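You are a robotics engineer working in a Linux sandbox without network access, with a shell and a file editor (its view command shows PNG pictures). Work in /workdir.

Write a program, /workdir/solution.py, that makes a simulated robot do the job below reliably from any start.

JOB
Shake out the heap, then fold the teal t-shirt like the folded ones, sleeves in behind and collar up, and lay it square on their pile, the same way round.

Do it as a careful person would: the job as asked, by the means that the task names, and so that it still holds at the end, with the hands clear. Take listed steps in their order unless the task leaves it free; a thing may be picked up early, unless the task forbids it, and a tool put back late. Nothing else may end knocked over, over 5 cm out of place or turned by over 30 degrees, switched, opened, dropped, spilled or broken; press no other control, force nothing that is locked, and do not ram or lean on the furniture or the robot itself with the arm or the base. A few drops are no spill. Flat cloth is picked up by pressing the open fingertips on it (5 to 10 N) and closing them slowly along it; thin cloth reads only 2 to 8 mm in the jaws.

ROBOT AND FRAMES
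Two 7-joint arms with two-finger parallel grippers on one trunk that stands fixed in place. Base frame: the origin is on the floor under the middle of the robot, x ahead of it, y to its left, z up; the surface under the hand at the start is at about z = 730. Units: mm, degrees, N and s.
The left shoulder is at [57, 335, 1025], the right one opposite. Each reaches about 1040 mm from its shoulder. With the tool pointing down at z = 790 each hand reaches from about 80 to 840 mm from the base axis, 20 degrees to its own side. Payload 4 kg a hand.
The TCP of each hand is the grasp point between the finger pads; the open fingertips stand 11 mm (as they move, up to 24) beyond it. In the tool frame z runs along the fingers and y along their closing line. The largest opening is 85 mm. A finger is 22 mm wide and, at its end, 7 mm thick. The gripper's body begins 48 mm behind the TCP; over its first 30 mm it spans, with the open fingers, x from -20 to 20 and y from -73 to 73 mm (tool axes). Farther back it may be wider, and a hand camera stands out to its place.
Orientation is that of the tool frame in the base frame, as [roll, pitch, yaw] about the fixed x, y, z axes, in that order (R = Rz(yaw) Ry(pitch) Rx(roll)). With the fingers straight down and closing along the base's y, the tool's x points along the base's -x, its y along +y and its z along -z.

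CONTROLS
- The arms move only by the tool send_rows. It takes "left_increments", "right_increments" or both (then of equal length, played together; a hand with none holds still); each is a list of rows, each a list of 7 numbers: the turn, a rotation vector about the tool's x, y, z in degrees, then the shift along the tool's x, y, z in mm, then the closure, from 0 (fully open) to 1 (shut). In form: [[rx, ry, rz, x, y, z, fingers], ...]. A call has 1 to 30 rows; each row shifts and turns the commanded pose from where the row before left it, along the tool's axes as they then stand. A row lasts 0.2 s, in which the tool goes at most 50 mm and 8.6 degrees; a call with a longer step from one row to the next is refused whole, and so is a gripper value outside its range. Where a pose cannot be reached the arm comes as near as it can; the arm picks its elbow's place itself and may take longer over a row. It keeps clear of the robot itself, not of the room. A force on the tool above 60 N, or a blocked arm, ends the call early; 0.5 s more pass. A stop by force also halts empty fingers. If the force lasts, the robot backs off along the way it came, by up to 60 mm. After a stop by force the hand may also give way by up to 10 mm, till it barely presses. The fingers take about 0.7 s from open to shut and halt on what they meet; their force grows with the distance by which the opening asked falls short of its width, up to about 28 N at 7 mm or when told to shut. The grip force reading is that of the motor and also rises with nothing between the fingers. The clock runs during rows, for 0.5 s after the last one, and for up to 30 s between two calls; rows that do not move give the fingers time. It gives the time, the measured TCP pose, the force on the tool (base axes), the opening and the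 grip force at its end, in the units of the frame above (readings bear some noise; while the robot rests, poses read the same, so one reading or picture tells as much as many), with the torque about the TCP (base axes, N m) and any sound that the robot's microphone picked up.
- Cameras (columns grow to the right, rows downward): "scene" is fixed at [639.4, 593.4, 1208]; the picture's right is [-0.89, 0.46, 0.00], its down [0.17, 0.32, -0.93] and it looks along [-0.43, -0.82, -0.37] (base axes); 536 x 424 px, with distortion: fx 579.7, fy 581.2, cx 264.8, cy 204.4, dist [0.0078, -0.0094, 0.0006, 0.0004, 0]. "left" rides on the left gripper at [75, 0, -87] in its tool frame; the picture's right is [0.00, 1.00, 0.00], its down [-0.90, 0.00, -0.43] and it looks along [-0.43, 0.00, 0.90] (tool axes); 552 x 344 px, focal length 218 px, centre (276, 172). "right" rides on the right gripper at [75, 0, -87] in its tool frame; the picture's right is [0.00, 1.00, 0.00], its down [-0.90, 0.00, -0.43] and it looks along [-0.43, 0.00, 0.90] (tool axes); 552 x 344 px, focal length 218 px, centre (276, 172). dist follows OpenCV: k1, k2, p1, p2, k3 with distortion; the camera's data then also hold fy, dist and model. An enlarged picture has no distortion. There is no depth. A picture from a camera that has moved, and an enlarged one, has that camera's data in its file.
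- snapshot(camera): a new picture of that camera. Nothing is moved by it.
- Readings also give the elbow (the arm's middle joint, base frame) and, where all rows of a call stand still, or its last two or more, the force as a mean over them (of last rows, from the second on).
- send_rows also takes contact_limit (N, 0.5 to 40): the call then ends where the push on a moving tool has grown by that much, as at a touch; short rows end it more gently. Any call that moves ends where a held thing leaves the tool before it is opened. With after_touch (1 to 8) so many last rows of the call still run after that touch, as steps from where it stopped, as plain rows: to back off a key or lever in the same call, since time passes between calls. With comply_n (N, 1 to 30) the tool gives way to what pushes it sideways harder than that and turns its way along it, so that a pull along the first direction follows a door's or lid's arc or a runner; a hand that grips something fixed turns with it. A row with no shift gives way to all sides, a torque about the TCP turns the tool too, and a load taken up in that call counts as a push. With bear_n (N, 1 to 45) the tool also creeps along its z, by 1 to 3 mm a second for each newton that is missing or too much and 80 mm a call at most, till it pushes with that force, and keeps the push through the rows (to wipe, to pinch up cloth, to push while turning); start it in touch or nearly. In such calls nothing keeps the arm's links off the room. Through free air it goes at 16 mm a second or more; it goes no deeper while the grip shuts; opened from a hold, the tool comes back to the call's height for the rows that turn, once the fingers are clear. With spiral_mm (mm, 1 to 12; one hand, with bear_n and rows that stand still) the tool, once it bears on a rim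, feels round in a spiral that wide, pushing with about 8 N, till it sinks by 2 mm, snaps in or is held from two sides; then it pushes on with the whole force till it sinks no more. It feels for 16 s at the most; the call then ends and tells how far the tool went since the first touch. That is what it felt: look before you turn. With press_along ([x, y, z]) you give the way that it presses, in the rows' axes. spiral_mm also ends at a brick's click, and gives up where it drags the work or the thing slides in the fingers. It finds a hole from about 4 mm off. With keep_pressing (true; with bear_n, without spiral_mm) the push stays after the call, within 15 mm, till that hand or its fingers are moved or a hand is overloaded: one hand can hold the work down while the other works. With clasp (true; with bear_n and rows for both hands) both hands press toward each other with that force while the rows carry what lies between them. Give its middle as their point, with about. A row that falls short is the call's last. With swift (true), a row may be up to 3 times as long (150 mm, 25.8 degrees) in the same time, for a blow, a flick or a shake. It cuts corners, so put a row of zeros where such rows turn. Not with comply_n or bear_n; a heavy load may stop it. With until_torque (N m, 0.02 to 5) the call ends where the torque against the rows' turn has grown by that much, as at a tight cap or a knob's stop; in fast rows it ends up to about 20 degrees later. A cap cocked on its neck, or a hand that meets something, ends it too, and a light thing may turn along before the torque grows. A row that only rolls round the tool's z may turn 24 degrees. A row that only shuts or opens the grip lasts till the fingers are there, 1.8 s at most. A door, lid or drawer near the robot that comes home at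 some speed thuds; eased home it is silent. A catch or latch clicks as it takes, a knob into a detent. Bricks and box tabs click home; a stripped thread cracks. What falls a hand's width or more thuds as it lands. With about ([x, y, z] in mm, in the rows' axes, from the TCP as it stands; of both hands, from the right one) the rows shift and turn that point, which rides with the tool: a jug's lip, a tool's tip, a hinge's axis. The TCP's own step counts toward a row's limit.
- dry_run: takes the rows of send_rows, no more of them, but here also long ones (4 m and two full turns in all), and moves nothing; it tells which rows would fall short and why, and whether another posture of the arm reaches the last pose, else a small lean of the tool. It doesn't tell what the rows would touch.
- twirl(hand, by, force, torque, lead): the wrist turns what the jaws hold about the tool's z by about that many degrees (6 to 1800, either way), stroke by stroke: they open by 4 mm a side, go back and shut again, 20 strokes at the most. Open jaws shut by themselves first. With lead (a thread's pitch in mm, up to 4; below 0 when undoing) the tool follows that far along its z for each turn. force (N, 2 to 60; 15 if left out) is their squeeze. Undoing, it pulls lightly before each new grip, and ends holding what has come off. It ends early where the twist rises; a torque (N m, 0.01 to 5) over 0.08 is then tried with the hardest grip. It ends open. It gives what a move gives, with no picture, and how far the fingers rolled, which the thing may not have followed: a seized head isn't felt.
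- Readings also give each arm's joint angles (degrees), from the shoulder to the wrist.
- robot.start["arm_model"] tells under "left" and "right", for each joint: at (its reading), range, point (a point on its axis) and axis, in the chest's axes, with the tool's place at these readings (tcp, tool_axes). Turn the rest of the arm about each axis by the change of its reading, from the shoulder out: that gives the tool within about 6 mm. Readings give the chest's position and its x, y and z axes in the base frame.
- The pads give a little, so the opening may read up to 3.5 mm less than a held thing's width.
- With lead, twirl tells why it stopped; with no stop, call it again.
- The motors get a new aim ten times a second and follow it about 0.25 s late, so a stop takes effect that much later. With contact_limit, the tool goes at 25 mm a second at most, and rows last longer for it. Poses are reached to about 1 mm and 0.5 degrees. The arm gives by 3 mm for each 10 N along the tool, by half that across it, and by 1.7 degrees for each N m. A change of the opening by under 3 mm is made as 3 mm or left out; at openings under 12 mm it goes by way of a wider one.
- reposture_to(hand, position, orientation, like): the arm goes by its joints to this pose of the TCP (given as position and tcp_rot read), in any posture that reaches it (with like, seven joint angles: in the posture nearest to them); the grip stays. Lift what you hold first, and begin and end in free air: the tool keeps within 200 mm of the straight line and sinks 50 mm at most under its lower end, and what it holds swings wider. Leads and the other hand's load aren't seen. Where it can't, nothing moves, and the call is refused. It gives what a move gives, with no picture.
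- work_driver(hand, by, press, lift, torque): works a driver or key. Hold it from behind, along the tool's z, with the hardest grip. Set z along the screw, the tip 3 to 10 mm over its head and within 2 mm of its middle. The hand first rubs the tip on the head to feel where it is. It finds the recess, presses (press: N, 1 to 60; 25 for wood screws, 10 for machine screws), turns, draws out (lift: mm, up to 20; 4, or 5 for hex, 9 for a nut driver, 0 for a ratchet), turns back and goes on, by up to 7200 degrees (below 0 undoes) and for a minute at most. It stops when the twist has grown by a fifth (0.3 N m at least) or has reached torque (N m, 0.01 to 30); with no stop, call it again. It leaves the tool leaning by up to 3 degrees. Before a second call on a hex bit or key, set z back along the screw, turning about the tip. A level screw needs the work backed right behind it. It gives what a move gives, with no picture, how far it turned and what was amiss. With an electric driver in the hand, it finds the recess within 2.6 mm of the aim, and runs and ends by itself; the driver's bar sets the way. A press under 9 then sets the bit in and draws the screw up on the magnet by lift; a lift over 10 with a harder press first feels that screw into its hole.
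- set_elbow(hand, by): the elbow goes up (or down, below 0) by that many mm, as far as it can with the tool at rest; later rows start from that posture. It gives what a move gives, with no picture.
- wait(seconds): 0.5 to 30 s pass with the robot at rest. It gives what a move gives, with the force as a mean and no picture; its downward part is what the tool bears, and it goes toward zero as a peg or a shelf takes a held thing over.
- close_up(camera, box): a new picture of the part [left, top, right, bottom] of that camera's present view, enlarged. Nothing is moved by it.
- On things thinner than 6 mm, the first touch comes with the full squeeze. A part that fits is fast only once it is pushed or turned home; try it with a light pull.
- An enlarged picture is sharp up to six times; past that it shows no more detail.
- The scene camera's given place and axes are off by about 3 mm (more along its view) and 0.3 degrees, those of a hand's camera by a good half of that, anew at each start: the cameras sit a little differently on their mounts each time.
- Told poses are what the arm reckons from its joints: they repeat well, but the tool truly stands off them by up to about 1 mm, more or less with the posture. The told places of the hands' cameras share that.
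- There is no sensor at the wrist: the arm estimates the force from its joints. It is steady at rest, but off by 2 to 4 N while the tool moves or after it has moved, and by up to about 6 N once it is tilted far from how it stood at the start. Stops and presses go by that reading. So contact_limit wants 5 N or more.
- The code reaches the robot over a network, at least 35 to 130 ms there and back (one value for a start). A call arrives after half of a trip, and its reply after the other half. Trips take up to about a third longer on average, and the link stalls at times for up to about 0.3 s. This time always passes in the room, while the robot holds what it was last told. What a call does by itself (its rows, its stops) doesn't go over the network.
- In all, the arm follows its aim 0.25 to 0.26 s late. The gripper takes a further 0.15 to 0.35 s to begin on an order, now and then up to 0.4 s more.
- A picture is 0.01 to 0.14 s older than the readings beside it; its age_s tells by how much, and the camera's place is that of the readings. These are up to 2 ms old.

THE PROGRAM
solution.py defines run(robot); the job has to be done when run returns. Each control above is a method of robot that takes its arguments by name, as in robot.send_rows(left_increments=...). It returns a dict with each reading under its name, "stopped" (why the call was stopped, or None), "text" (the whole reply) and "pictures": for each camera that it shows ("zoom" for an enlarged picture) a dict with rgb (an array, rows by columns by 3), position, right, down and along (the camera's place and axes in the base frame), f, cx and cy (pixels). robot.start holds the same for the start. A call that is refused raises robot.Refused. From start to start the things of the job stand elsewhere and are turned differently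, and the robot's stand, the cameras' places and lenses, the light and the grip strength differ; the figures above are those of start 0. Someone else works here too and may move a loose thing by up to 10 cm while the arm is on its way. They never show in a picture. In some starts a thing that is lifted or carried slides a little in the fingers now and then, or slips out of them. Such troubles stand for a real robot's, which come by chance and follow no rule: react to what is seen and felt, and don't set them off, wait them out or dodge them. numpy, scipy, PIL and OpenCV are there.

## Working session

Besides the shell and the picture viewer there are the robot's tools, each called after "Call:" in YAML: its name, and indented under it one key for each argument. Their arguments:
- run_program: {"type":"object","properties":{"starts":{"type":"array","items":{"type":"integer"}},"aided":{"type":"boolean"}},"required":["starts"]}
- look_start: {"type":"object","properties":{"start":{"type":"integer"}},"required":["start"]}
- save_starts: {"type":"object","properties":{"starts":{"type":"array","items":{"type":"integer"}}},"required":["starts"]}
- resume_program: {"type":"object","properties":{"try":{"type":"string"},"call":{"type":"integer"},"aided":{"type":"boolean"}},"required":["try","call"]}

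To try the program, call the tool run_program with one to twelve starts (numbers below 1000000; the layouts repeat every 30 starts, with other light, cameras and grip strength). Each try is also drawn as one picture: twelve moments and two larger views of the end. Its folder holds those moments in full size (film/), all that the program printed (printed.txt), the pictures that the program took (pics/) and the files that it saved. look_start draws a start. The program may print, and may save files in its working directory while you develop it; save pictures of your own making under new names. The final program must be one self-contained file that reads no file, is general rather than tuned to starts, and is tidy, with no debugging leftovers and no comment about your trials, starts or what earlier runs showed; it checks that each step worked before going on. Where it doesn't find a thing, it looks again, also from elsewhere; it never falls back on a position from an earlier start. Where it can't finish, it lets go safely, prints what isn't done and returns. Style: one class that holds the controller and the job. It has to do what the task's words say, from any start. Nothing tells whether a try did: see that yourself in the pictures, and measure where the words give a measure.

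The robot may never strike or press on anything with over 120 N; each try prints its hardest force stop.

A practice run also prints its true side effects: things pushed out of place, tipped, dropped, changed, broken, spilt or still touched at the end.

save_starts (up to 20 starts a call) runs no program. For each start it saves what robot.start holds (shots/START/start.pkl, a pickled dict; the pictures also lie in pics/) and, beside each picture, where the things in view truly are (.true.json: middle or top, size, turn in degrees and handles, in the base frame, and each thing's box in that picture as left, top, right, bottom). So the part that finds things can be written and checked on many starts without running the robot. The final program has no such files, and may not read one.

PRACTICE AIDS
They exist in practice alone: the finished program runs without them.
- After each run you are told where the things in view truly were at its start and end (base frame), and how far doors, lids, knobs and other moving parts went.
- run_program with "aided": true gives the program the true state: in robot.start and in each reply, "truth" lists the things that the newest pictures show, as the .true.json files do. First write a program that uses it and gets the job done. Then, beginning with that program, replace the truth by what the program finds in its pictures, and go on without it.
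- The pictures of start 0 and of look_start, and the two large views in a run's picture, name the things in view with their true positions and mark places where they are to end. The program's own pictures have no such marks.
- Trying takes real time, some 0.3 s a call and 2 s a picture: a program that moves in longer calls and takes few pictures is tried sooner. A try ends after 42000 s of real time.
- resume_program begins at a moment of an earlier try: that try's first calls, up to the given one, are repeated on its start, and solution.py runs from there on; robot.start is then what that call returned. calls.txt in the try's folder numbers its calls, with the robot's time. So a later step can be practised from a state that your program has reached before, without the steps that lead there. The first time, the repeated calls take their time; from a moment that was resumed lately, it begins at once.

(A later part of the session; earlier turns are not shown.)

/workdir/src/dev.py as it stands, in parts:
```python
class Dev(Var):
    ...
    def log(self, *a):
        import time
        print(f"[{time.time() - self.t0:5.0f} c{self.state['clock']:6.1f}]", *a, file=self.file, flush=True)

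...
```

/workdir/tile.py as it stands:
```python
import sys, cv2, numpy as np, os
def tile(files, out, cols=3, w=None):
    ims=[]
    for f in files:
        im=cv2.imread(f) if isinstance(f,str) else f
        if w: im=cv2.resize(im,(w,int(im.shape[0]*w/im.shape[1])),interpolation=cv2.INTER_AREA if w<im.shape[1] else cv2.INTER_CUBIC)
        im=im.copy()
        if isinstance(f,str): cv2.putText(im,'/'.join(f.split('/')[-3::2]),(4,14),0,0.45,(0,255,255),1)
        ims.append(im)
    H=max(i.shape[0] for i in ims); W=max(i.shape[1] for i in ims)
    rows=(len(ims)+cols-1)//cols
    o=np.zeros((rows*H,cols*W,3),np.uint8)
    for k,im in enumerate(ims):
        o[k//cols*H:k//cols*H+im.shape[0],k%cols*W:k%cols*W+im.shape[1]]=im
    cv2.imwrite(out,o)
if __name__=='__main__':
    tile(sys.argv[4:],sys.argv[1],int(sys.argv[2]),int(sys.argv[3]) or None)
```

View /workdir/tmp/a.png

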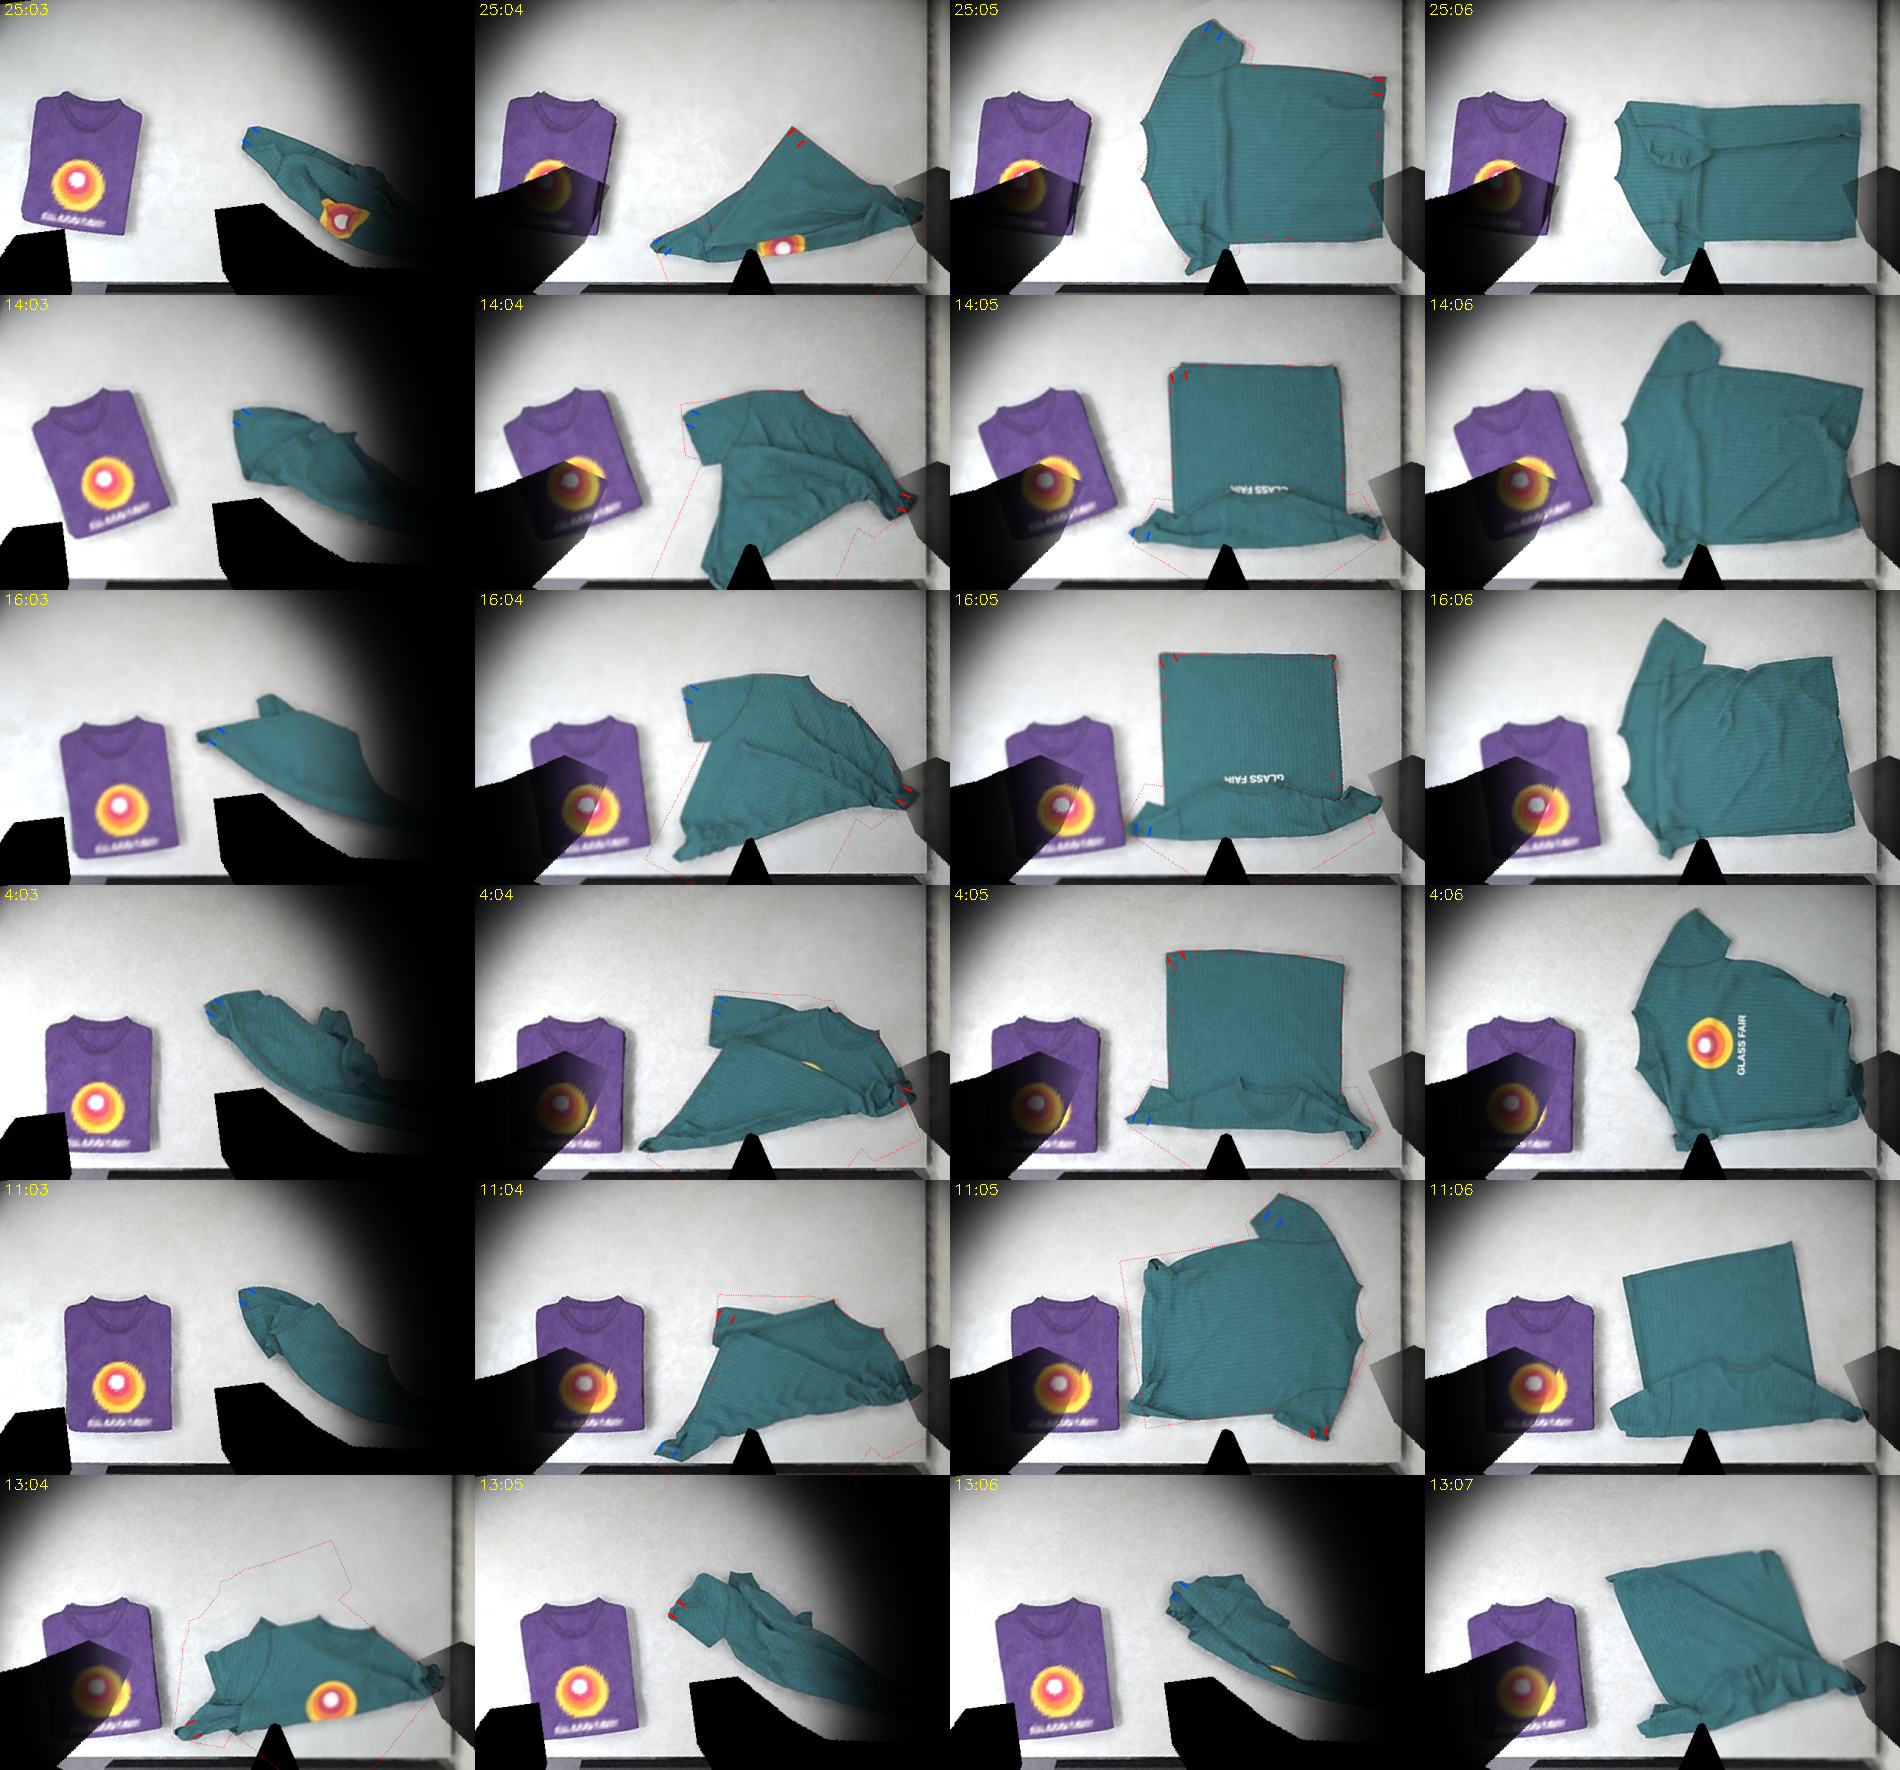

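```bash
cd /workdir; python3 - <<'E'
import cv2,glob,sys
sys.path.insert(0,'/workdir')
from tile import tile
ims=[]
for n in (7,8,13,17,18,21,23):
    for k in ('04','07'):
        f=f'runs/008_start{n}/dbg_{k}.png'
        im=cv2.imread(f)
        if im is None: print(f); continue
        im=im[20:-25,20:].copy(); cv2.putText(im,f'{n}:{k}',(3,14),0,.5,(0,255,255),1); ims.append(im)
tile(ims,'tmp/a.png',3)
E
ls runs/008_start17 runs/006_start2; cat sim/cloth.py | head -270
```

```text
runs/006_start2:
calls.txt
dbg_01_heap.png
dbg_02_laid.png
dbg_03_laid.png
dbg_04_laid.png
dbg_05_diag.png
film
film.png
pics
printed.txt
solution.py

runs/008_start17:
calls.txt
dbg_01.png
dbg_02.png
dbg_03.png
dbg_04.png
dbg_05.png
dbg_06.png
dbg_07.png
film
film.png
log.txt
pics
printed.txt
solution.py
import numpy as np, cv2
from scipy.spatial import Delaunay
from jit import Jit
# flat pattern: u sideways, v toward the collar, origin on the axis at armpit height
HALF=[(0,-360),(230,-360),(230,0),(279,-7),(345,116),(174,222),(136,250),(84,268),(70,282),(40,264),(0,258)]
def outline(half=HALF):
    h=np.array(half,float); return np.vstack([h,h[-2:0:-1]*[-1,1]])
def mesh(d=20,half=HALF):
    o=outline(half); pts=[]
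    for a,b in zip(o,np.roll(o,-1,0)):
        n=max(1,round(np.linalg.norm(b-a)/d)); pts+=[a+(b-a)*k/n for k in range(n)]
    nb=len(pts); c=o.astype('f4'); rs=np.random.RandomState(1)
    for r,v in enumerate(np.arange(-400,320,d*.866)):
        for u in np.arange(-400+r%2*d/2,400,d):
            if cv2.pointPolygonTest(c,(u,v),True)>d*.55: pts.append(np.array([u,v])+rs.randn(2)*1.5)
    P=np.array(pts)
    for it in range(3):
        T=Delaunay(P).simplices; T=T[[cv2.pointPolygonTest(c,tuple(P[t].mean(0)),True)>1 for t in T]]
        if it<2:
            S=np.zeros_like(P); N=np.zeros(len(P))
            for i in range(3):
                for k in (1,2): np.add.at(S,T[:,i],P[T[:,(i+k)%3]]); np.add.at(N,T[:,i],1)
            P[nb:]+=0.4*((S/N[:,None])[nb:]-P[nb:])
    a,b=P[T[:,1]]-P[T[:,0]],P[T[:,2]]-P[T[:,0]]; f=a[:,0]*b[:,1]-a[:,1]*b[:,0]<0; T[f]=T[f][:,::-1]
    return P,T,nb
def spread(items,n):
    rs=np.random.RandomState(0); left=list(rs.permutation(len(items))); out=[]
    while left:
        used=np.zeros(n,bool); rest=[]
        for k in left:
            if used[items[k]].any(): rest.append(k)
            else: used[items[k]]=True; out.append(k)
        left=rest
    return np.array(out)
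SOLVE='''
        k=c<<2
        a=CI[k]; b=CI[k+1]; e=CI[k+2]; f=CI[k+3]; w=CW[c]; n=CN[c]
        r=P[a]*X(w)+P[b]*Y(w)+P[e]*Z(w)+P[f]*W(w)
        pen=W(n)-dot(r,n)
        if pen>0:
            n=n*vec(1,1,1,0)
            t=r-(Q[a]*X(w)+Q[b]*Y(w)+Q[e]*Z(w)+Q[f]*W(w))
            vn=dot(t,n); t=t-n*vn
            pen=min(pen,max(min(pen*0.06,0.12)-vn,0.0))
            d=n*pen-t*min(0.8,G[3]*pen/sqrt(dot(t,t)+1e-14))
            w=CM[c]
            P[a]+=d*X(w); P[b]+=d*Y(w); P[e]+=d*Z(w); P[f]+=d*W(w)
'''
ADD='''
            k=nc<<2
            CI[k]=a; CI[k+1]=b; CI[k+2]=e; CI[k+3]=f; CW[nc]=w; CN[nc]=vec(X(n),Y(n),Z(n),h)
            m=w*vec(IM[a],IM[b],IM[e],IM[f]); q=m*w
            CM[nc]=m/(X(q)+Y(q)+Z(q)+W(q)+0.05)
            if nc<39000: nc+=1
'''
def grid(n,C):
    return f'''
    for i in range(4097): GS[i]=0
    for i in range({n}):
        p={C}[i]*CELL
        c=(int(X(p))+int(Y(p))*37+int(Z(p))*701)&4095
        GC[i]=c; GS[c]+=1
    for i in range(4096): GS[i+1]+=GS[i]
    for i in range({n}):
        c=GC[i]; GS[c]-=1; GL[GS[c]]=i; GP[GS[c]]={C}[i]
'''
SRC='''
def broad():
    for i in range(NT): TC[i]=(P[TA[i]]+P[TB[i]]+P[TD[i]])*0.333333
    for i in range(NE): EC[i]=(P[EA[i]]+P[EB[i]])*0.5
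    for i in range(NV): PB[i]=P[i]
'''+grid('NT','TC')+'''
    n=0
    for i in range(NV):
        x=P[i]; p=x*CELL; c0=int(X(p))+int(Y(p))*37+int(Z(p))*701
        for o in range(27):
            c=(c0+OFF[o])&4095
            for k in range(GS[c],GS[c+1]):
                d=GP[k]-x; dd=dot(d,d)
                if dd<RT2:
                    t=GL[k]; d=TC0[t]-P0[i]
                    if dd<0.6*dot(d,d) and dot(d,d)>320.0 and n<59000:
                        VA[n]=i; VB[n]=t; n+=1
    N[0]=n
'''+grid('NE','EC')+'''
    n=0
    for i in range(NE):
        x=EC[i]; p=x*CELL; c0=int(X(p))+int(Y(p))*37+int(Z(p))*701
        for o in range(14):
            c=(c0+OFF[o])&4095
            for k in range(GS[c],GS[c+1]):
                d=GP[k]-x; dd=dot(d,d)
                if dd<RE2:
                    t=GL[k]; d=EC0[t]-EC0[i]
                    if dd<0.6*dot(d,d) and dot(d,d)>700.0 and n<159000 and (o>0 or t>i):
                        u=P[EB[i]]-P[EA[i]]; v=P[EB[t]]-P[EA[t]]; r=P[EA[i]]-P[EA[t]]
                        aa=dot(u,u); bb=dot(u,v); cc=dot(v,v); ur=dot(u,r); vr=dot(v,r)
                        s=min(max((bb*vr-cc*ur)/(aa*cc-bb*bb+1.0),0.0),1.0)
                        z=min(max((bb*s+vr)/cc,0.0),1.0); s=min(max((bb*z-ur)/aa,0.0),1.0)
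                        d=r+u*s-v*z
                        if dot(d,d)<RD2:
                            UA[n]=i; UB[n]=t; n+=1
    N[1]=n
def narrow():
    nc=0
    h=H
    N[9]+=1; now=N[9]
    for i in range(N[0]):
        a=VA[i]; t=VB[i]; b=TA[t]; e=TB[t]; f=TD[t]
        u=P[e]-P[b]; v=P[f]-P[b]; r=P[a]-P[b]; fn=cross(u,v); nn=1.0/(dot(fn,fn)+1e-3); q=cross(fn,r)*nn
        s=dot(q,v); z=-dot(q,u); ins=0
        if s<-0.35 or z<-0.35 or s+z>1.35: continue
        if s<0.0:
            s=0.0; z=min(max(dot(r,v)/dot(v,v),0.0),1.0)
        elif z<0.0:
            z=0.0; s=min(max(dot(r,u)/dot(u,u),0.0),1.0)
        elif s+z>1.0:
            q=v-u; z=min(max(dot(r-u,q)/dot(q,q),0.0),1.0); s=1.0-z
        else: ins=1
        n=r-u*s-v*z; d=dot(n,n)
        if d<(H+1.3)*(H+1.3):
            n=n/sqrt(d+1e-9); sg=1; k=a*NT+t
            if dot(n,fn)<0.0: sg=-1
            if ins==1 and MV[k]*sg==1-now:
                sg=-sg; n=-n
            MV[k]=now*sg; w=vec(1,s+z-1.0,-s,-z)
'''+ADD+'''
    h=HE
    for i in range(N[1]):
        a=EA[UA[i]]; b=EB[UA[i]]; e=EA[UB[i]]; f=EB[UB[i]]
        u=P[b]-P[a]; v=P[f]-P[e]; r=P[a]-P[e]
        aa=dot(u,u); bb=dot(u,v); cc=dot(v,v); ur=dot(u,r); vr=dot(v,r); den=aa*cc-bb*bb+1.0
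        s=(bb*vr-cc*ur)/den; z=(bb*s+vr)/cc
        if s<0.0 or s>1.0 or z<0.0 or z>1.0 or den<0.01*aa*cc: continue
        n=r+u*s-v*z; d=dot(n,n)
        if d<(HE+0.9)*(HE+0.9):
            fn=cross(u,v); fn=fn/sqrt(dot(fn,fn)); sg=1; k=UA[i]*NE+UB[i]
            if UA[i]>UB[i]: k=UB[i]*NE+UA[i]
            if dot(n,fn)<0.0: sg=-1
            if ME[k]*sg==1-now: sg=-sg
            ME[k]=now*sg; n=fn*float(sg); w=vec(1.0-s,s,z-1.0,-z)
'''+ADD+'''
    N[2]=nc
def normals():
    for i in range(NV): NR[i]=vec(0,0,0,0)
    for i in range(NT):
        a=TA[i]; b=TB[i]; c=TD[i]; n=cross(P[b]-P[a],P[c]-P[a]); NR[a]+=n; NR[b]+=n; NR[c]+=n
    for i in range(NV): NR[i]=NR[i]/sqrt(dot(NR[i],NR[i])+1e-6)
def step():
  for it in range(N[3]):
    for i in range(NE):
        a=EA[i]; b=EB[i]; d=(D[a]-D[b])*G[4]; D[a]-=d; D[b]+=d
    for i in range(NV):
        v=D[i]; n=NR[i]; vn=dot(v,n)
        Q[i]=P[i]; P[i]+=v*G[0]-n*(vn*(G[1]+G[2]*abs(vn)))+GV[0]
    for i in range(N[4]):
        a=PI[i]; P[a]=Q[a]+PD[i]
    for i in range(NB):
        k=i<<2
        a=BI[k]; b=BI[k+1]; e=BI[k+2]; f=BI[k+3]; w=BW[i]
        r=P[a]*X(w)+P[b]*Y(w)+P[e]*Z(w)+P[f]*W(w)
        w=BM[i]
        P[a]-=r*X(w); P[b]-=r*Y(w); P[e]-=r*Z(w); P[f]-=r*W(w)
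    for i in range(NE):
        a=EA[i]; b=EB[i]; w=EW[i]; d=P[a]-P[b]
        s=1.0-X(w)/sqrt(dot(d,d)+1e-6)
        d=d*max(s,s*G[7])
        P[a]-=d*Y(w); P[b]+=d*Z(w)
    for c in range(N[2]):'''+SOLVE+'''
    for k in range(N[5]):
        c0=CA[k]; u=CB[k]; rr=CR[k]; iu=1.0/dot(u,u)
        for i in range(NV):
            r=P[i]-c0; r=r-u*min(max(dot(r,u)*iu,0.0),1.0); dd=dot(r,r)
            if dd<rr*rr: P[i]+=r*(IM[i]*min(rr/sqrt(dd+1.0)-1.0,0.03))
    far=vec(0,0,0,0); fast=far
    for i in range(NV):
        p=P[i]
        if Z(p)<40.0 and IM[i]>0.0:
            r=p-GV[1]; a1=dot(r,GV[2]); a2=dot(r,GV[3])
            q=max(vec(abs(a1),abs(a2),Z(p),0)-GV[4],0.0); dd=dot(q,q)
            if dd<225.0:
                dd=sqrt(dd)+1e-4; pen=15.0-dd
                n=(GV[2]*(X(q)*a1/(abs(a1)+1e-6))+GV[3]*(Y(q)*a2/(abs(a2)+1e-6))+vec(0,0,Z(q)+1e-4,0))/dd
                t=p-Q[i]; t=t-n*dot(t,n)
                p=p+n*pen-t*min(1.0,G[6]*pen/sqrt(dot(t,t)+1e-14))
            pen=2.0-Z(p)
            if pen>0.0:
                t=(p-Q[i])*vec(1,1,0,0)
                p=p+vec(0,0,pen,0)-t*min(1.0,G[5]*pen/sqrt(dot(t,t)+1e-14))
        p=max(p,GV[5]); P[i]=p; D[i]=p-Q[i]
        far=max(far,abs(p-PB[i])); fast=max(fast,abs(D[i]))
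    GV[6]=far; GV[7]=fast
def raster():
    for i in range(N[6]*N[7]): ZB[i]=0.0; ID[i]=-1
    for t in range(N[8]):
        a=RV[RA[t]]; b=RV[RB[t]]; c=RV[RC[t]]
        if Z(a)<=0.0 or Z(b)<=0.0 or Z(c)<=0.0: continue
        lo=max(min(min(a,b),c),0.0); hi=min(max(max(a,b),c),vec(float(N[6]-1),float(N[7]-1),0,0))
        ar=Z(cross(b-a,c-a))
        if abs(ar)<1e-6: continue
        ar=1.0/ar; xs=vec(X(a),X(b),X(c),0); ys=vec(Y(a),Y(b),Y(c),0); zs=vec(Z(a),Z(b),Z(c),0)
        for y in range(int(Y(lo)),int(Y(hi))+1):
            for x in range(int(X(lo)),int(X(hi))+1):
                w=cross(xs-float(x),ys-float(y))*ar
                if (less(w,-1e-4)&7)==0:
                    z=dot(w,zs); k=y*N[6]+x
                    if z>ZB[k]: ZB[k]=z; ID[k]=t; BY[k]=w*zs/z
'''
class Cloth:
    DT=0.00075; Z0=np.array([500,0,730.])
    def __init__(s,bend=17.,mu=0.5,mu_table=0.45,mu_pile=0.6,k=900.,half=HALF):
        s.uv,s.T,s.nb=mesh(20,half); uv,T=s.uv,s.T; nv=len(uv); ed={}
        for t in T:
            for i in range(3): ed.setdefault(tuple(sorted((t[i],t[(i+1)%3]))),[]).append(t[(i+2)%3])
        E=np.array(list(ed)); s.E=E=E[spread(E,nv)]
        B=np.array([[*e,*o] for e,o in ed.items() if len(o)==2]); s.B=B=B[spread(B,nv)]
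        cr=lambda a,b:np.abs(a[:,0]*b[:,1]-a[:,1]*b[:,0]); cot=lambda a,b:(a*b).sum(1)/cr(a,b)
        x0,x1,x2,x3=uv[B.T]; e=x1-x0
        c1,c2,c3,c4=cot(e,x2-x0),cot(e,x3-x0),cot(-e,x2-x1),cot(-e,x3-x1); A=(cr(e,x2-x0)+cr(e,x3-x0))/2
        K=np.stack([c3+c4,c1+c2,-c1-c3,-c2-c4],1)/np.sqrt(A)[:,None]
        area=cr(uv[T[:,1]]-uv[T[:,0]],uv[T[:,2]]-uv[T[:,0]]).sum()/2; s.area=area
        z=(uv[:,0]*.8+uv[:,1]*.6)**2/2; K*=np.sqrt(area/((K*z[B]).sum(1)**2).sum())
        s.m=0.15/nv; s.K=K; s.kb=0.15*9810/area*bend**3*s.DT**2/s.m; s.k=k; s.ae=s.m/(k*s.DT**2)
        s.L=np.linalg.norm(uv[E[:,0]]-uv[E[:,1]],axis=1)
        s.j=j=Jit(128<<20); j.consts=dict(NV=nv,NT=len(T),NE=len(E),NB=len(B),H=4.0,HE=2.6,CELL=1/25.,RT2=21.**2,RE2=25.**2,RD2=8.5**2)
        def arr(names,kind,n):
            for m in names.split(): setattr(s,m,j.array(m,kind,n))
        arr('P Q D P0 PB NR PD','v',nv); arr('IM','f',nv); arr('PI','i',nv); arr('TC TC0','v',len(T)); arr('TA TB TD','i',len(T))
        arr('EC EC0 EW GP','v',len(E)); arr('EA EB GC GL','i',len(E)); arr('BI','i',4*len(B)); arr('BW BM','v',len(B)); arr('GS','i',4100); arr('OFF N','i',32)
        arr('VA VB','i',60000); arr('VS G','f',60000); arr('UA UB CI','i',160000); arr('MV','i',nv*len(T)); arr('ME','i',len(E)**2); s.N[9]=5; arr('CW CN CM','v',40000); arr('GV CA CB','v',16); arr('CR','f',16)
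        arr('RV','v',9000); arr('RA RB RC','i',12000); arr('ZB','f',800000); arr('ID','i',800000); arr('BY','v',800000)
        s.P0[:,:2]=uv; s.TA[:],s.TB[:],s.TD[:]=T.T; s.EA[:],s.EB[:]=E.T; s.BI[:]=B.ravel(); s.BW[:]=K
        s.TC0[:]=s.P0[T].mean(1); s.EC0[:]=s.P0[E].mean(1)
        off=sorted(a+37*b+701*c for a in(-1,0,1) for b in(-1,0,1) for c in(-1,0,1)); s.OFF[:27]=off[13:]+off[:13]
        dt=s.DT; s.G[:8]=[1-0.8*dt,2.5*dt,1.5e-3,mu,0.012,mu_table,mu_pile,0.25]; s.GV[0]=[0,0,-9810*dt*dt,0]; s.GV[5]=[-1e4,-497,-1e4,0]
        s.f=j.compile(SRC); s.pin([]); s.set_pile([5000,0],0); s.count=0
    def set_pile(s,c,yaw):
        a=np.radians(yaw); s.GV[1]=[c[0]-500,c[1],0,0]; s.GV[2]=[np.cos(a),np.sin(a),0,0]; s.GV[3]=[-np.sin(a),np.cos(a),0,0]; s.GV[4]=[175-13,138-13,23,0]
    @property
    def x(s): return s.P[:,:3]+s.Z0
    def set(s,x): s.P[:,:3]=x-s.Z0; s.D[:]=0; s.f['broad']()
    def pin(s,idx):
        s.IM[:]=1; s.IM[idx]=0; s.N[4]=len(idx); s.PI[:len(idx)]=idx; s.PD[:]=0; s.idx=np.array(idx,int)
        w=s.IM[s.E]; s.EW[:,0]=s.L; s.EW[:,1:3]=w/(w.sum(1)+s.ae)[:,None]
        m=s.K*s.IM[s.B]; s.BM[:]=m/((m*s.K).sum(1)+1/s.kb)[:,None]
    def advance(s,steps,target=None):
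        f=s.f
        if target is not None: s.PD[:len(s.idx),:3]=(target-s.Z0-s.P[s.idx,:3])/steps
        s.N[3]=3; f['normals']()
        for _ in range(steps//3):
            if s.GV[6].max()>3.5: f['broad'](); s.count+=1
            f['narrow'](); f['step']()
        return s.GV[7].max()/s.DT
    def force(s,idx):
        x=s.P[:,:3]; d=x[s.E[:,1]]-x[s.E[:,0]]; l=np.linalg.norm(d,axis=1); t=(s.k*np.maximum(l-s.L,0)/l)[:,None]*d/1000
        m=np.zeros(len(x)); m[idx]=1
        return (t*(m[s.E[:,0]]-m[s.E[:,1]])[:,None]).sum(0)
    def raster(s,V,T,cam,w,h):
        d=V-cam['position']; z=d@cam['along']; zz=np.where(z>8,z,np.inf)
        s.RV[:len(V),:3]=np.stack([cam['cx']+cam['f']*(d@cam['right'])/zz-.5,cam['cy']+cam['f']*(d@cam['down'])/zz-.5,1/zz],1)
        n=len(T); s.RA[:n],s.RB[:n],s.RC[:n]=T.T; s.N[6:9]=w,h,n; s.f['raster']()
        return s.ID[:w*h].reshape(h,w),s.BY[:w*h,:3].reshape(h,w,3),s.ZB[:w*h].reshape(h,w)
```

View /workdir/tmp/a.png

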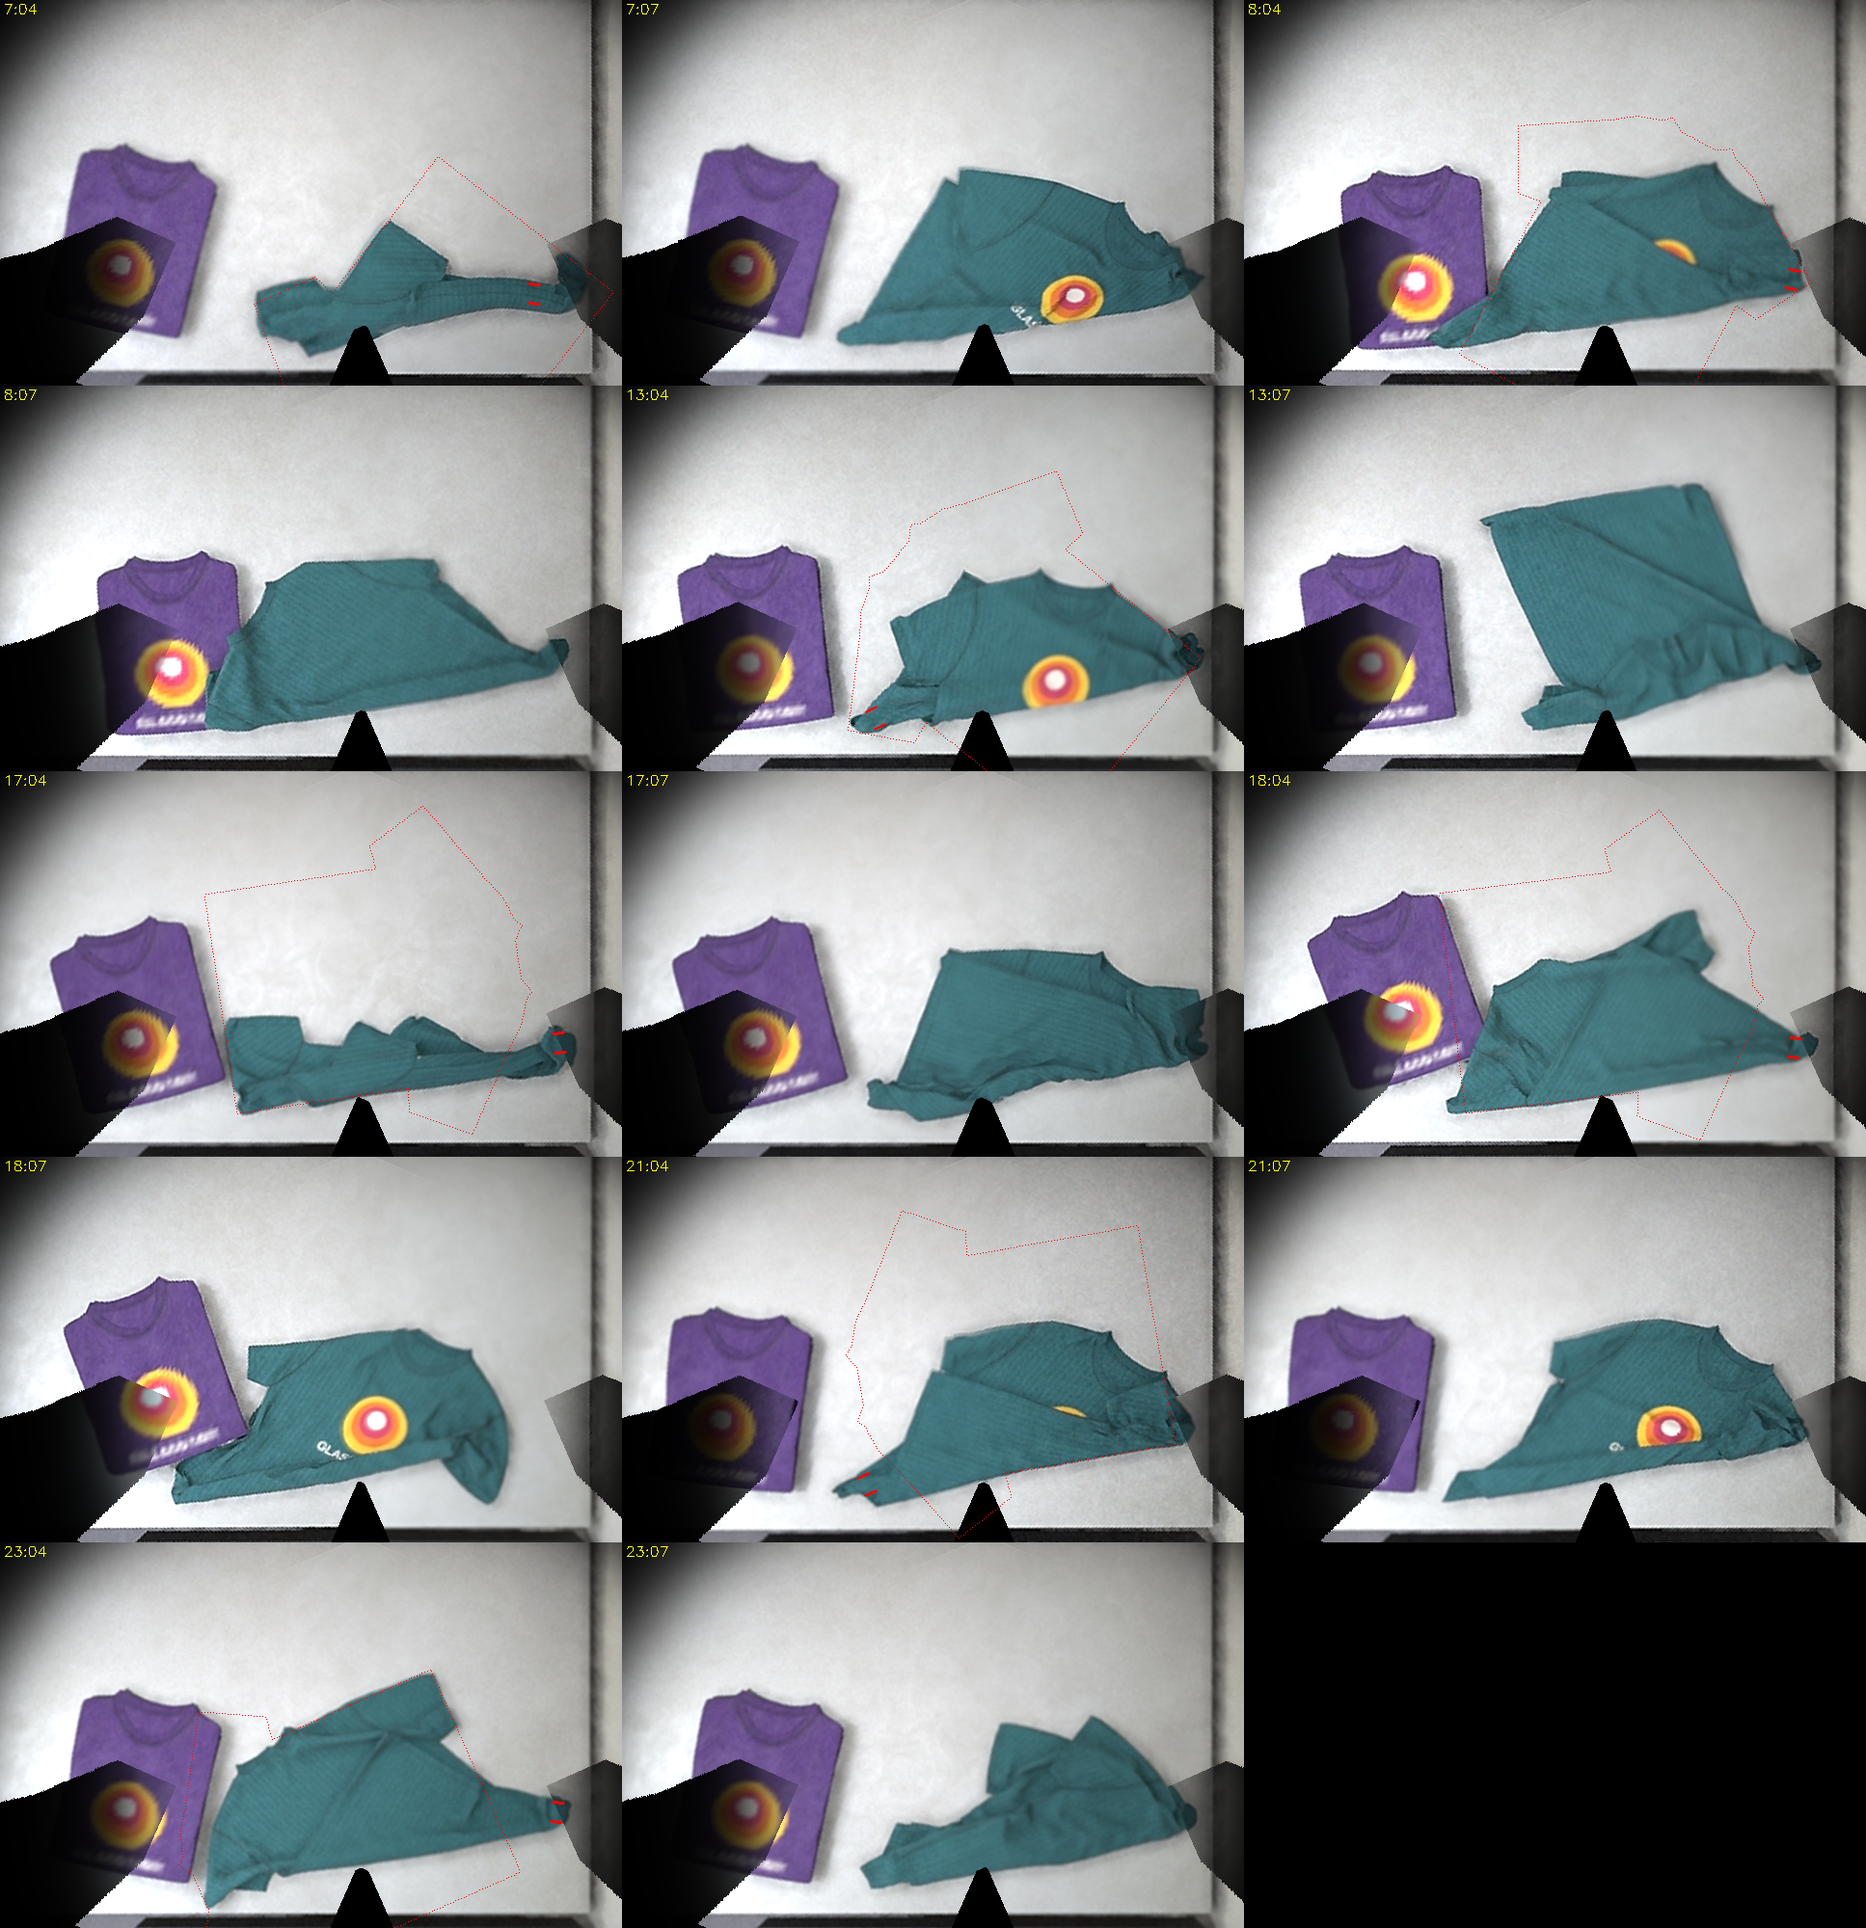

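```bash
cd /workdir; python3 - <<'E'
import re,glob
for n in (25,14,16,4,11):
    print('==',n)
    L=open(f'runs/008_start{n}/log.txt').read().split('\n')
    on=False
    for l in L:
        if '>> shake_out' in l: on=True
        if not on: continue
        if '>> pinch' in l: print(l[:150])
        if 'sent' in l and ('bear' in l or 'contact' in l or int(re.search(r'sent (\d+)',l).group(1))>8):
            print('    ',l[:36].split('|')[0], re.findall(r'\| (\w) (\S+) \S+ (F\S+) (w\S+ g\d+)',l))
E
ls runs/008_start25/pics | tail -32 | grep png
```

```text
== 25
[ 4070 c 109.1] >> pinch ({'left': ((292+238j), (129)), 'right': ((586-122j), (129))}, (129), [((286-157j), 101, 510), ((931-157j), 101, 510)])
     [ 4445 c 127.7] sent 8 bear_n  [('l', '292,237,758', 'F-0,-1,7', 'w4.4 g36'), ('r', '587,-120,756', 'F-4,0,8', 'w4.0 g36')]
     [ 4688 c 132.3] sent 10  [('l', '725,163,1401', 'F-3,1,-2', 'w4.0 g36'), ('r', '808,-282,1396', 'F-3,-1,1', 'w3.6 g36')]
     [ 4774 c 134.2] sent 4 contact_limit [('l', '720,194,1406', 'F-2,-1,-0', 'w4.0 g36'), ('r', '815,-312,1404', 'F-3,0,-1', 'w3.6 g36')]
     [ 5418 c 142.9] sent 27  [('l', '237,91,903', 'F-1,-1,0', 'w39.6 g0'), ('r', '337,-407,900', 'F-2,-2,0', 'w40.4 g0')]
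[ 5467 c 155.0] >> pinch ({'right': ((724-412j), (86)), 'left': ((874+34j), (146))}, (86), [((542-170j), (86), 460)])
     [ 6053 c 176.2] sent 9 bear_n  [('l', '873,37,759', 'F-1,2,8', 'w4.8 g9'), ('r', '725,-412,756', 'F-1,-2,8', 'w4.8 g11')]
     [ 6232 c 179.0] sent 5 bear_n  [('l', '873,37,759', 'F-1,1,9', 'w3.6 g36'), ('r', '726,-412,756', 'F-2,-2,8', 'w4.0 g36')]
== 14
[ 2838 c  93.8] >> pinch ({'left': ((622+158j), (68)), 'right': ((396-414j), (68))}, (68), [((320-53j), 90, 710), ((800-53j), 90, 710)])
     [ 3390 c 114.2] sent 8 bear_n  [('l', '623,159,756', 'F-2,0,8', 'w4.5 g5'), ('r', '397,-413,759', 'F1,1,8', 'w6.3 g10')]
     [ 3792 c 120.5] sent 5 bear_n  [('l', '623,159,756', 'F-1,1,8', 'w3.3 g36'), ('r', '398,-413,758', 'F0,-0,8', 'w6.3 g13')]
     [ 4119 c 127.0] sent 5 contact_limit [('l', '719,301,1247', 'F-1,-2,-1', 'w3.3 g36'), ('r', '719,-406,1248', 'F-0,6,-2', 'w6.0 g12')]
     [ 4466 c 135.3] sent 26  [('l', '319,302,942', 'F-0,-0,0', 'w40.5 g0'), ('r', '320,-409,900', 'F-0,1,-1', 'w39.9 g0')]
[ 4500 c 147.7] >> pinch ({'left': ((310+232j), (166)), 'right': ((738+128j), (192))}, (166), [((286-157j), 101, 510), ((931-157j), 101, 510)])
     [ 5330 c 171.6] sent 9 bear_n  [('l', '310,232,758', 'F-0,1,10', 'w3.9 g36'), ('r', '738,128,757', 'F-3,0,7', 'w4.5 g8')]
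     [ 5442 c 173.5] sent 5 bear_n  [('l', '310,232,758', 'F-0,1,10', 'w3.9 g36'), ('r', '737,128,757', 'F-1,2,8', 'w3.6 g36')]
     [ 5687 c 177.2] sent 10  [('l', '727,163,1401', 'F-1,2,-1', 'w3.3 g36'), ('r', '816,-281,1394', 'F-2,2,-2', 'w3.6 g36')]
     [ 5780 c 179.1] sent 4 contact_limit [('l', '720,194,1406', 'F-0,0,-0', 'w3.3 g36'), ('r', '815,-311,1401', 'F-2,4,-0', 'w3.6 g36')]
     [ 6159 c 187.7] sent 27  [('l', '241,93,901', 'F1,0,-0', 'w39.9 g0'), ('r', '334,-407,903', 'F-1,2,-1', 'w40.5 g0')]
== 16
[ 2669 c  90.2] >> pinch ({'left': ((676+162j), (64)), 'right': ((402-416j), (64))}, (64), [((320-53j), 90, 710), ((800-53j), 90, 710)])
     [ 3170 c 111.9] sent 8 bear_n  [('l', '678,161,756', 'F-0,-1,8', 'w4.2 g23'), ('r', '402,-416,757', 'F1,2,8', 'w6.5 g4')]
     [ 3539 c 118.3] sent 5 bear_n  [('l', '678,161,756', 'F-0,-1,8', 'w4.2 g23'), ('r', '402,-416,757', 'F1,2,7', 'w5.3 g6')]
     [ 3816 c 124.2] sent 4 contact_limit [('l', '719,300,1247', 'F0,-3,-1', 'w3.4 g23'), ('r', '720,-405,1247', 'F2,4,1', 'w4.9 g4')]
     [ 4205 c 132.2] sent 26  [('l', '320,303,939', 'F2,-1,-1', 'w40.3 g0'), ('r', '320,-409,903', 'F0,1,1', 'w40.3 g0')]
[ 4509 c 145.6] >> pinch ({'left': ((308+226j), (168)), 'right': ((768+156j), (206))}, (168), [((286-157j), 101, 510), ((931-157j), 101, 510)])
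     [ 5351 c 169.9] sent 9 bear_n  [('l', '308,226,760', 'F2,3,8', 'w6.1 g3'), ('r', '763,154,758', 'F-3,1,8', 'w4.9 g2')]
     [ 5822 c 176.3] sent 5 bear_n  [('l', '308,226,760', 'F0,1,8', 'w2.7 g22'), ('r', '764,154,758', 'F-3,-0,8', 'w3.0 g4')]
     [ 6016 c 180.7] sent 10  [('l', '728,165,1400', 'F1,-0,0', 'w2.3 g22'), ('r', '814,-284,1395', 'F2,2,0', 'w2.3 g3')]
     [ 6113 c 183.3] sent 4 contact_limit [('l', '720,194,1405', 'F2,-1,-1', 'w2.3 g23'), ('r', '814,-312,1402', 'F0,4,-0', 'w2.3 g2')]
     [ 6452 c 191.8] sent 27  [('l', '238,95,902', 'F1,-0,-1', 'w40.3 g0'), ('r', '335,-410,904', 'F0,1,2', 'w40.3 g0')]
== 4
[ 3181 c  91.8] >> pinch ({'left': ((632+86j), (62)), 'right': ((386-416j), (62))}, (62), [((320-53j), 90, 710), ((800-53j), 90, 710)])
     [ 3729 c 112.4] sent 8 bear_n  [('l', '633,85,756', 'F-1,1,8', 'w6.0 g3'), ('r', '385,-416,760', 'F-1,-0,8', 'w7.5 g4')]
     [ 4131 c 118.8] sent 5 bear_n  [('l', '633,85,756', 'F-3,2,8', 'w5.5 g5'), ('r', '386,-415,760', 'F2,-0,8', 'w5.5 g16')]
     [ 4450 c 125.4] sent 8 contact_limit [('l', '719,281,1245', 'F-0,-0,-1', 'w5.2 g4'), ('r', '720,-386,1246', 'F-1,2,-1', 'w4.8 g14')]
     [ 4776 c 133.1] sent 26  [('l', '320,258,904', 'F-0,-1,1', 'w40.0 g0'), ('r', '319,-407,904', 'F0,0,-0', 'w40.5 g0')]
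[ 4819 c 145.1] >> pinch ({'left': ((324+230j), (166)), 'right': ((762+136j), (199))}, (166), [((286-157j), 101, 510), ((931-157j), 101, 510)])
     [ 5591 c 168.3] sent 9 bear_n  [('l', '324,230,758', 'F-1,2,8', 'w2.5 g10'), ('r', '759,136,760', 'F0,0,9', 'w7.2 g3')]
     [ 5741 c 170.3] sent 5 bear_n  [('l', '324,230,758', 'F-1,0,10', 'w2.5 g22'), ('r', '759,135,760', 'F1,0,9', 'w3.2 g22')]
     [ 5903 c 173.8] sent 10  [('l', '727,165,1401', 'F-3,1,-2', 'w2.5 g22'), ('r', '811,-280,1396', 'F1,2,-0', 'w2.8 g21')]
     [ 5966 c 175.6] sent 4 contact_limit [('l', '723,184,1405', 'F-2,0,-0', 'w2.5 g22'), ('r', '813,-302,1402', 'F-0,3,1', 'w2.8 g22')]
     [ 6326 c 184.1] sent 27  [('l', '243,72,901', 'F-1,0,-0', 'w40.5 g0'), ('r', '336,-408,902', 'F0,-1,0', 'w39.5 g0')]
== 11
[ 3785 c 108.5] >> pinch ({'left': ((226+226j), (156)), 'right': ((590+68j), (156))}, (156), [((304-8j), 80, 510), ((949-8j), 80, 510)])
     [ 4280 c 130.1] sent 8 bear_n  [('l', '229,224,758', 'F1,-1,8', 'w4.0 g23'), ('r', '592,70,757', 'F-2,-1,8', 'w6.8 g3')]
     [ 4610 c 136.5] sent 5 bear_n  [('l', '229,224,758', 'F1,-1,8', 'w4.0 g23'), ('r', '592,70,757', 'F-1,-2,8', 'w4.0 g5')]
     [ 4815 c 140.6] sent 11  [('l', '819,106,1398', 'F-0,-2,2', 'w3.6 g23'), ('r', '755,-296,1399', 'F-2,1,2', 'w4.0 g4')]
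     [ 5089 c 144.1] sent 6 contact_limit [('l', '829,158,1402', 'F0,-4,-1', 'w3.6 g24'), ('r', '743,-348,1405', 'F0,1,3', 'w4.0 g4')]
     [ 5593 c 152.8] sent 29  [('l', '348,242,939', 'F2,-1,-2', 'w40.4 g0'), ('r', '260,-261,903', 'F-1,0,2', 'w40.0 g0')]
[ 5635 c 163.5] >> pinch ({'left': ((854-128j), (-30)), 'right': ((274-252j), (9))}, (9), [((320-53j), 90, 710), ((800-53j), 90, 710)])
     [ 6216 c 183.0] sent 10 bear_n  [('l', '852,-127,757', 'F-2,-2,10', 'w5.6 g3'), ('r', '275,-252,759', 'F-1,-0,7', 'w6.4 g4')]
     [ 6300 c 184.6] sent 5 bear_n  [('l', '852,-127,757', 'F-1,-1,10', 'w3.6 g23'), ('r', '275,-252,759', 'F-2,1,8', 'w4.4 g23')]
     [ 6500 c 188.8] sent 9  [('l', '721,248,1238', 'F-1,-2,-1', 'w3.2 g23'), ('r', '720,-355,1243', 'F-3,1,2', 'w4.0 g22')]
     [ 6586 c 190.8] sent 6 contact_limit [('l', '721,271,1243', 'F-0,-6,1', 'w3.2 g22'), ('r', '719,-377,1245', 'F0,3,1', 'w4.0 g23')]
     [ 6834 c 198.4] sent 26  [('l', '319,239,940', 'F1,-1,-2', 'w40.4 g0'), ('r', '320,-409,903', 'F-4,-0,2', 'w39.6 g0')]
042_left.png
043_right.png
044_scene.png
059_left.png
060_right.png
061_scene.png
068_right.png
069_left.png
071_right.png
072_left.png
074_right.png
075_left.png
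076_scene.png
082_left.png
083_right.png
084_scene.png
```

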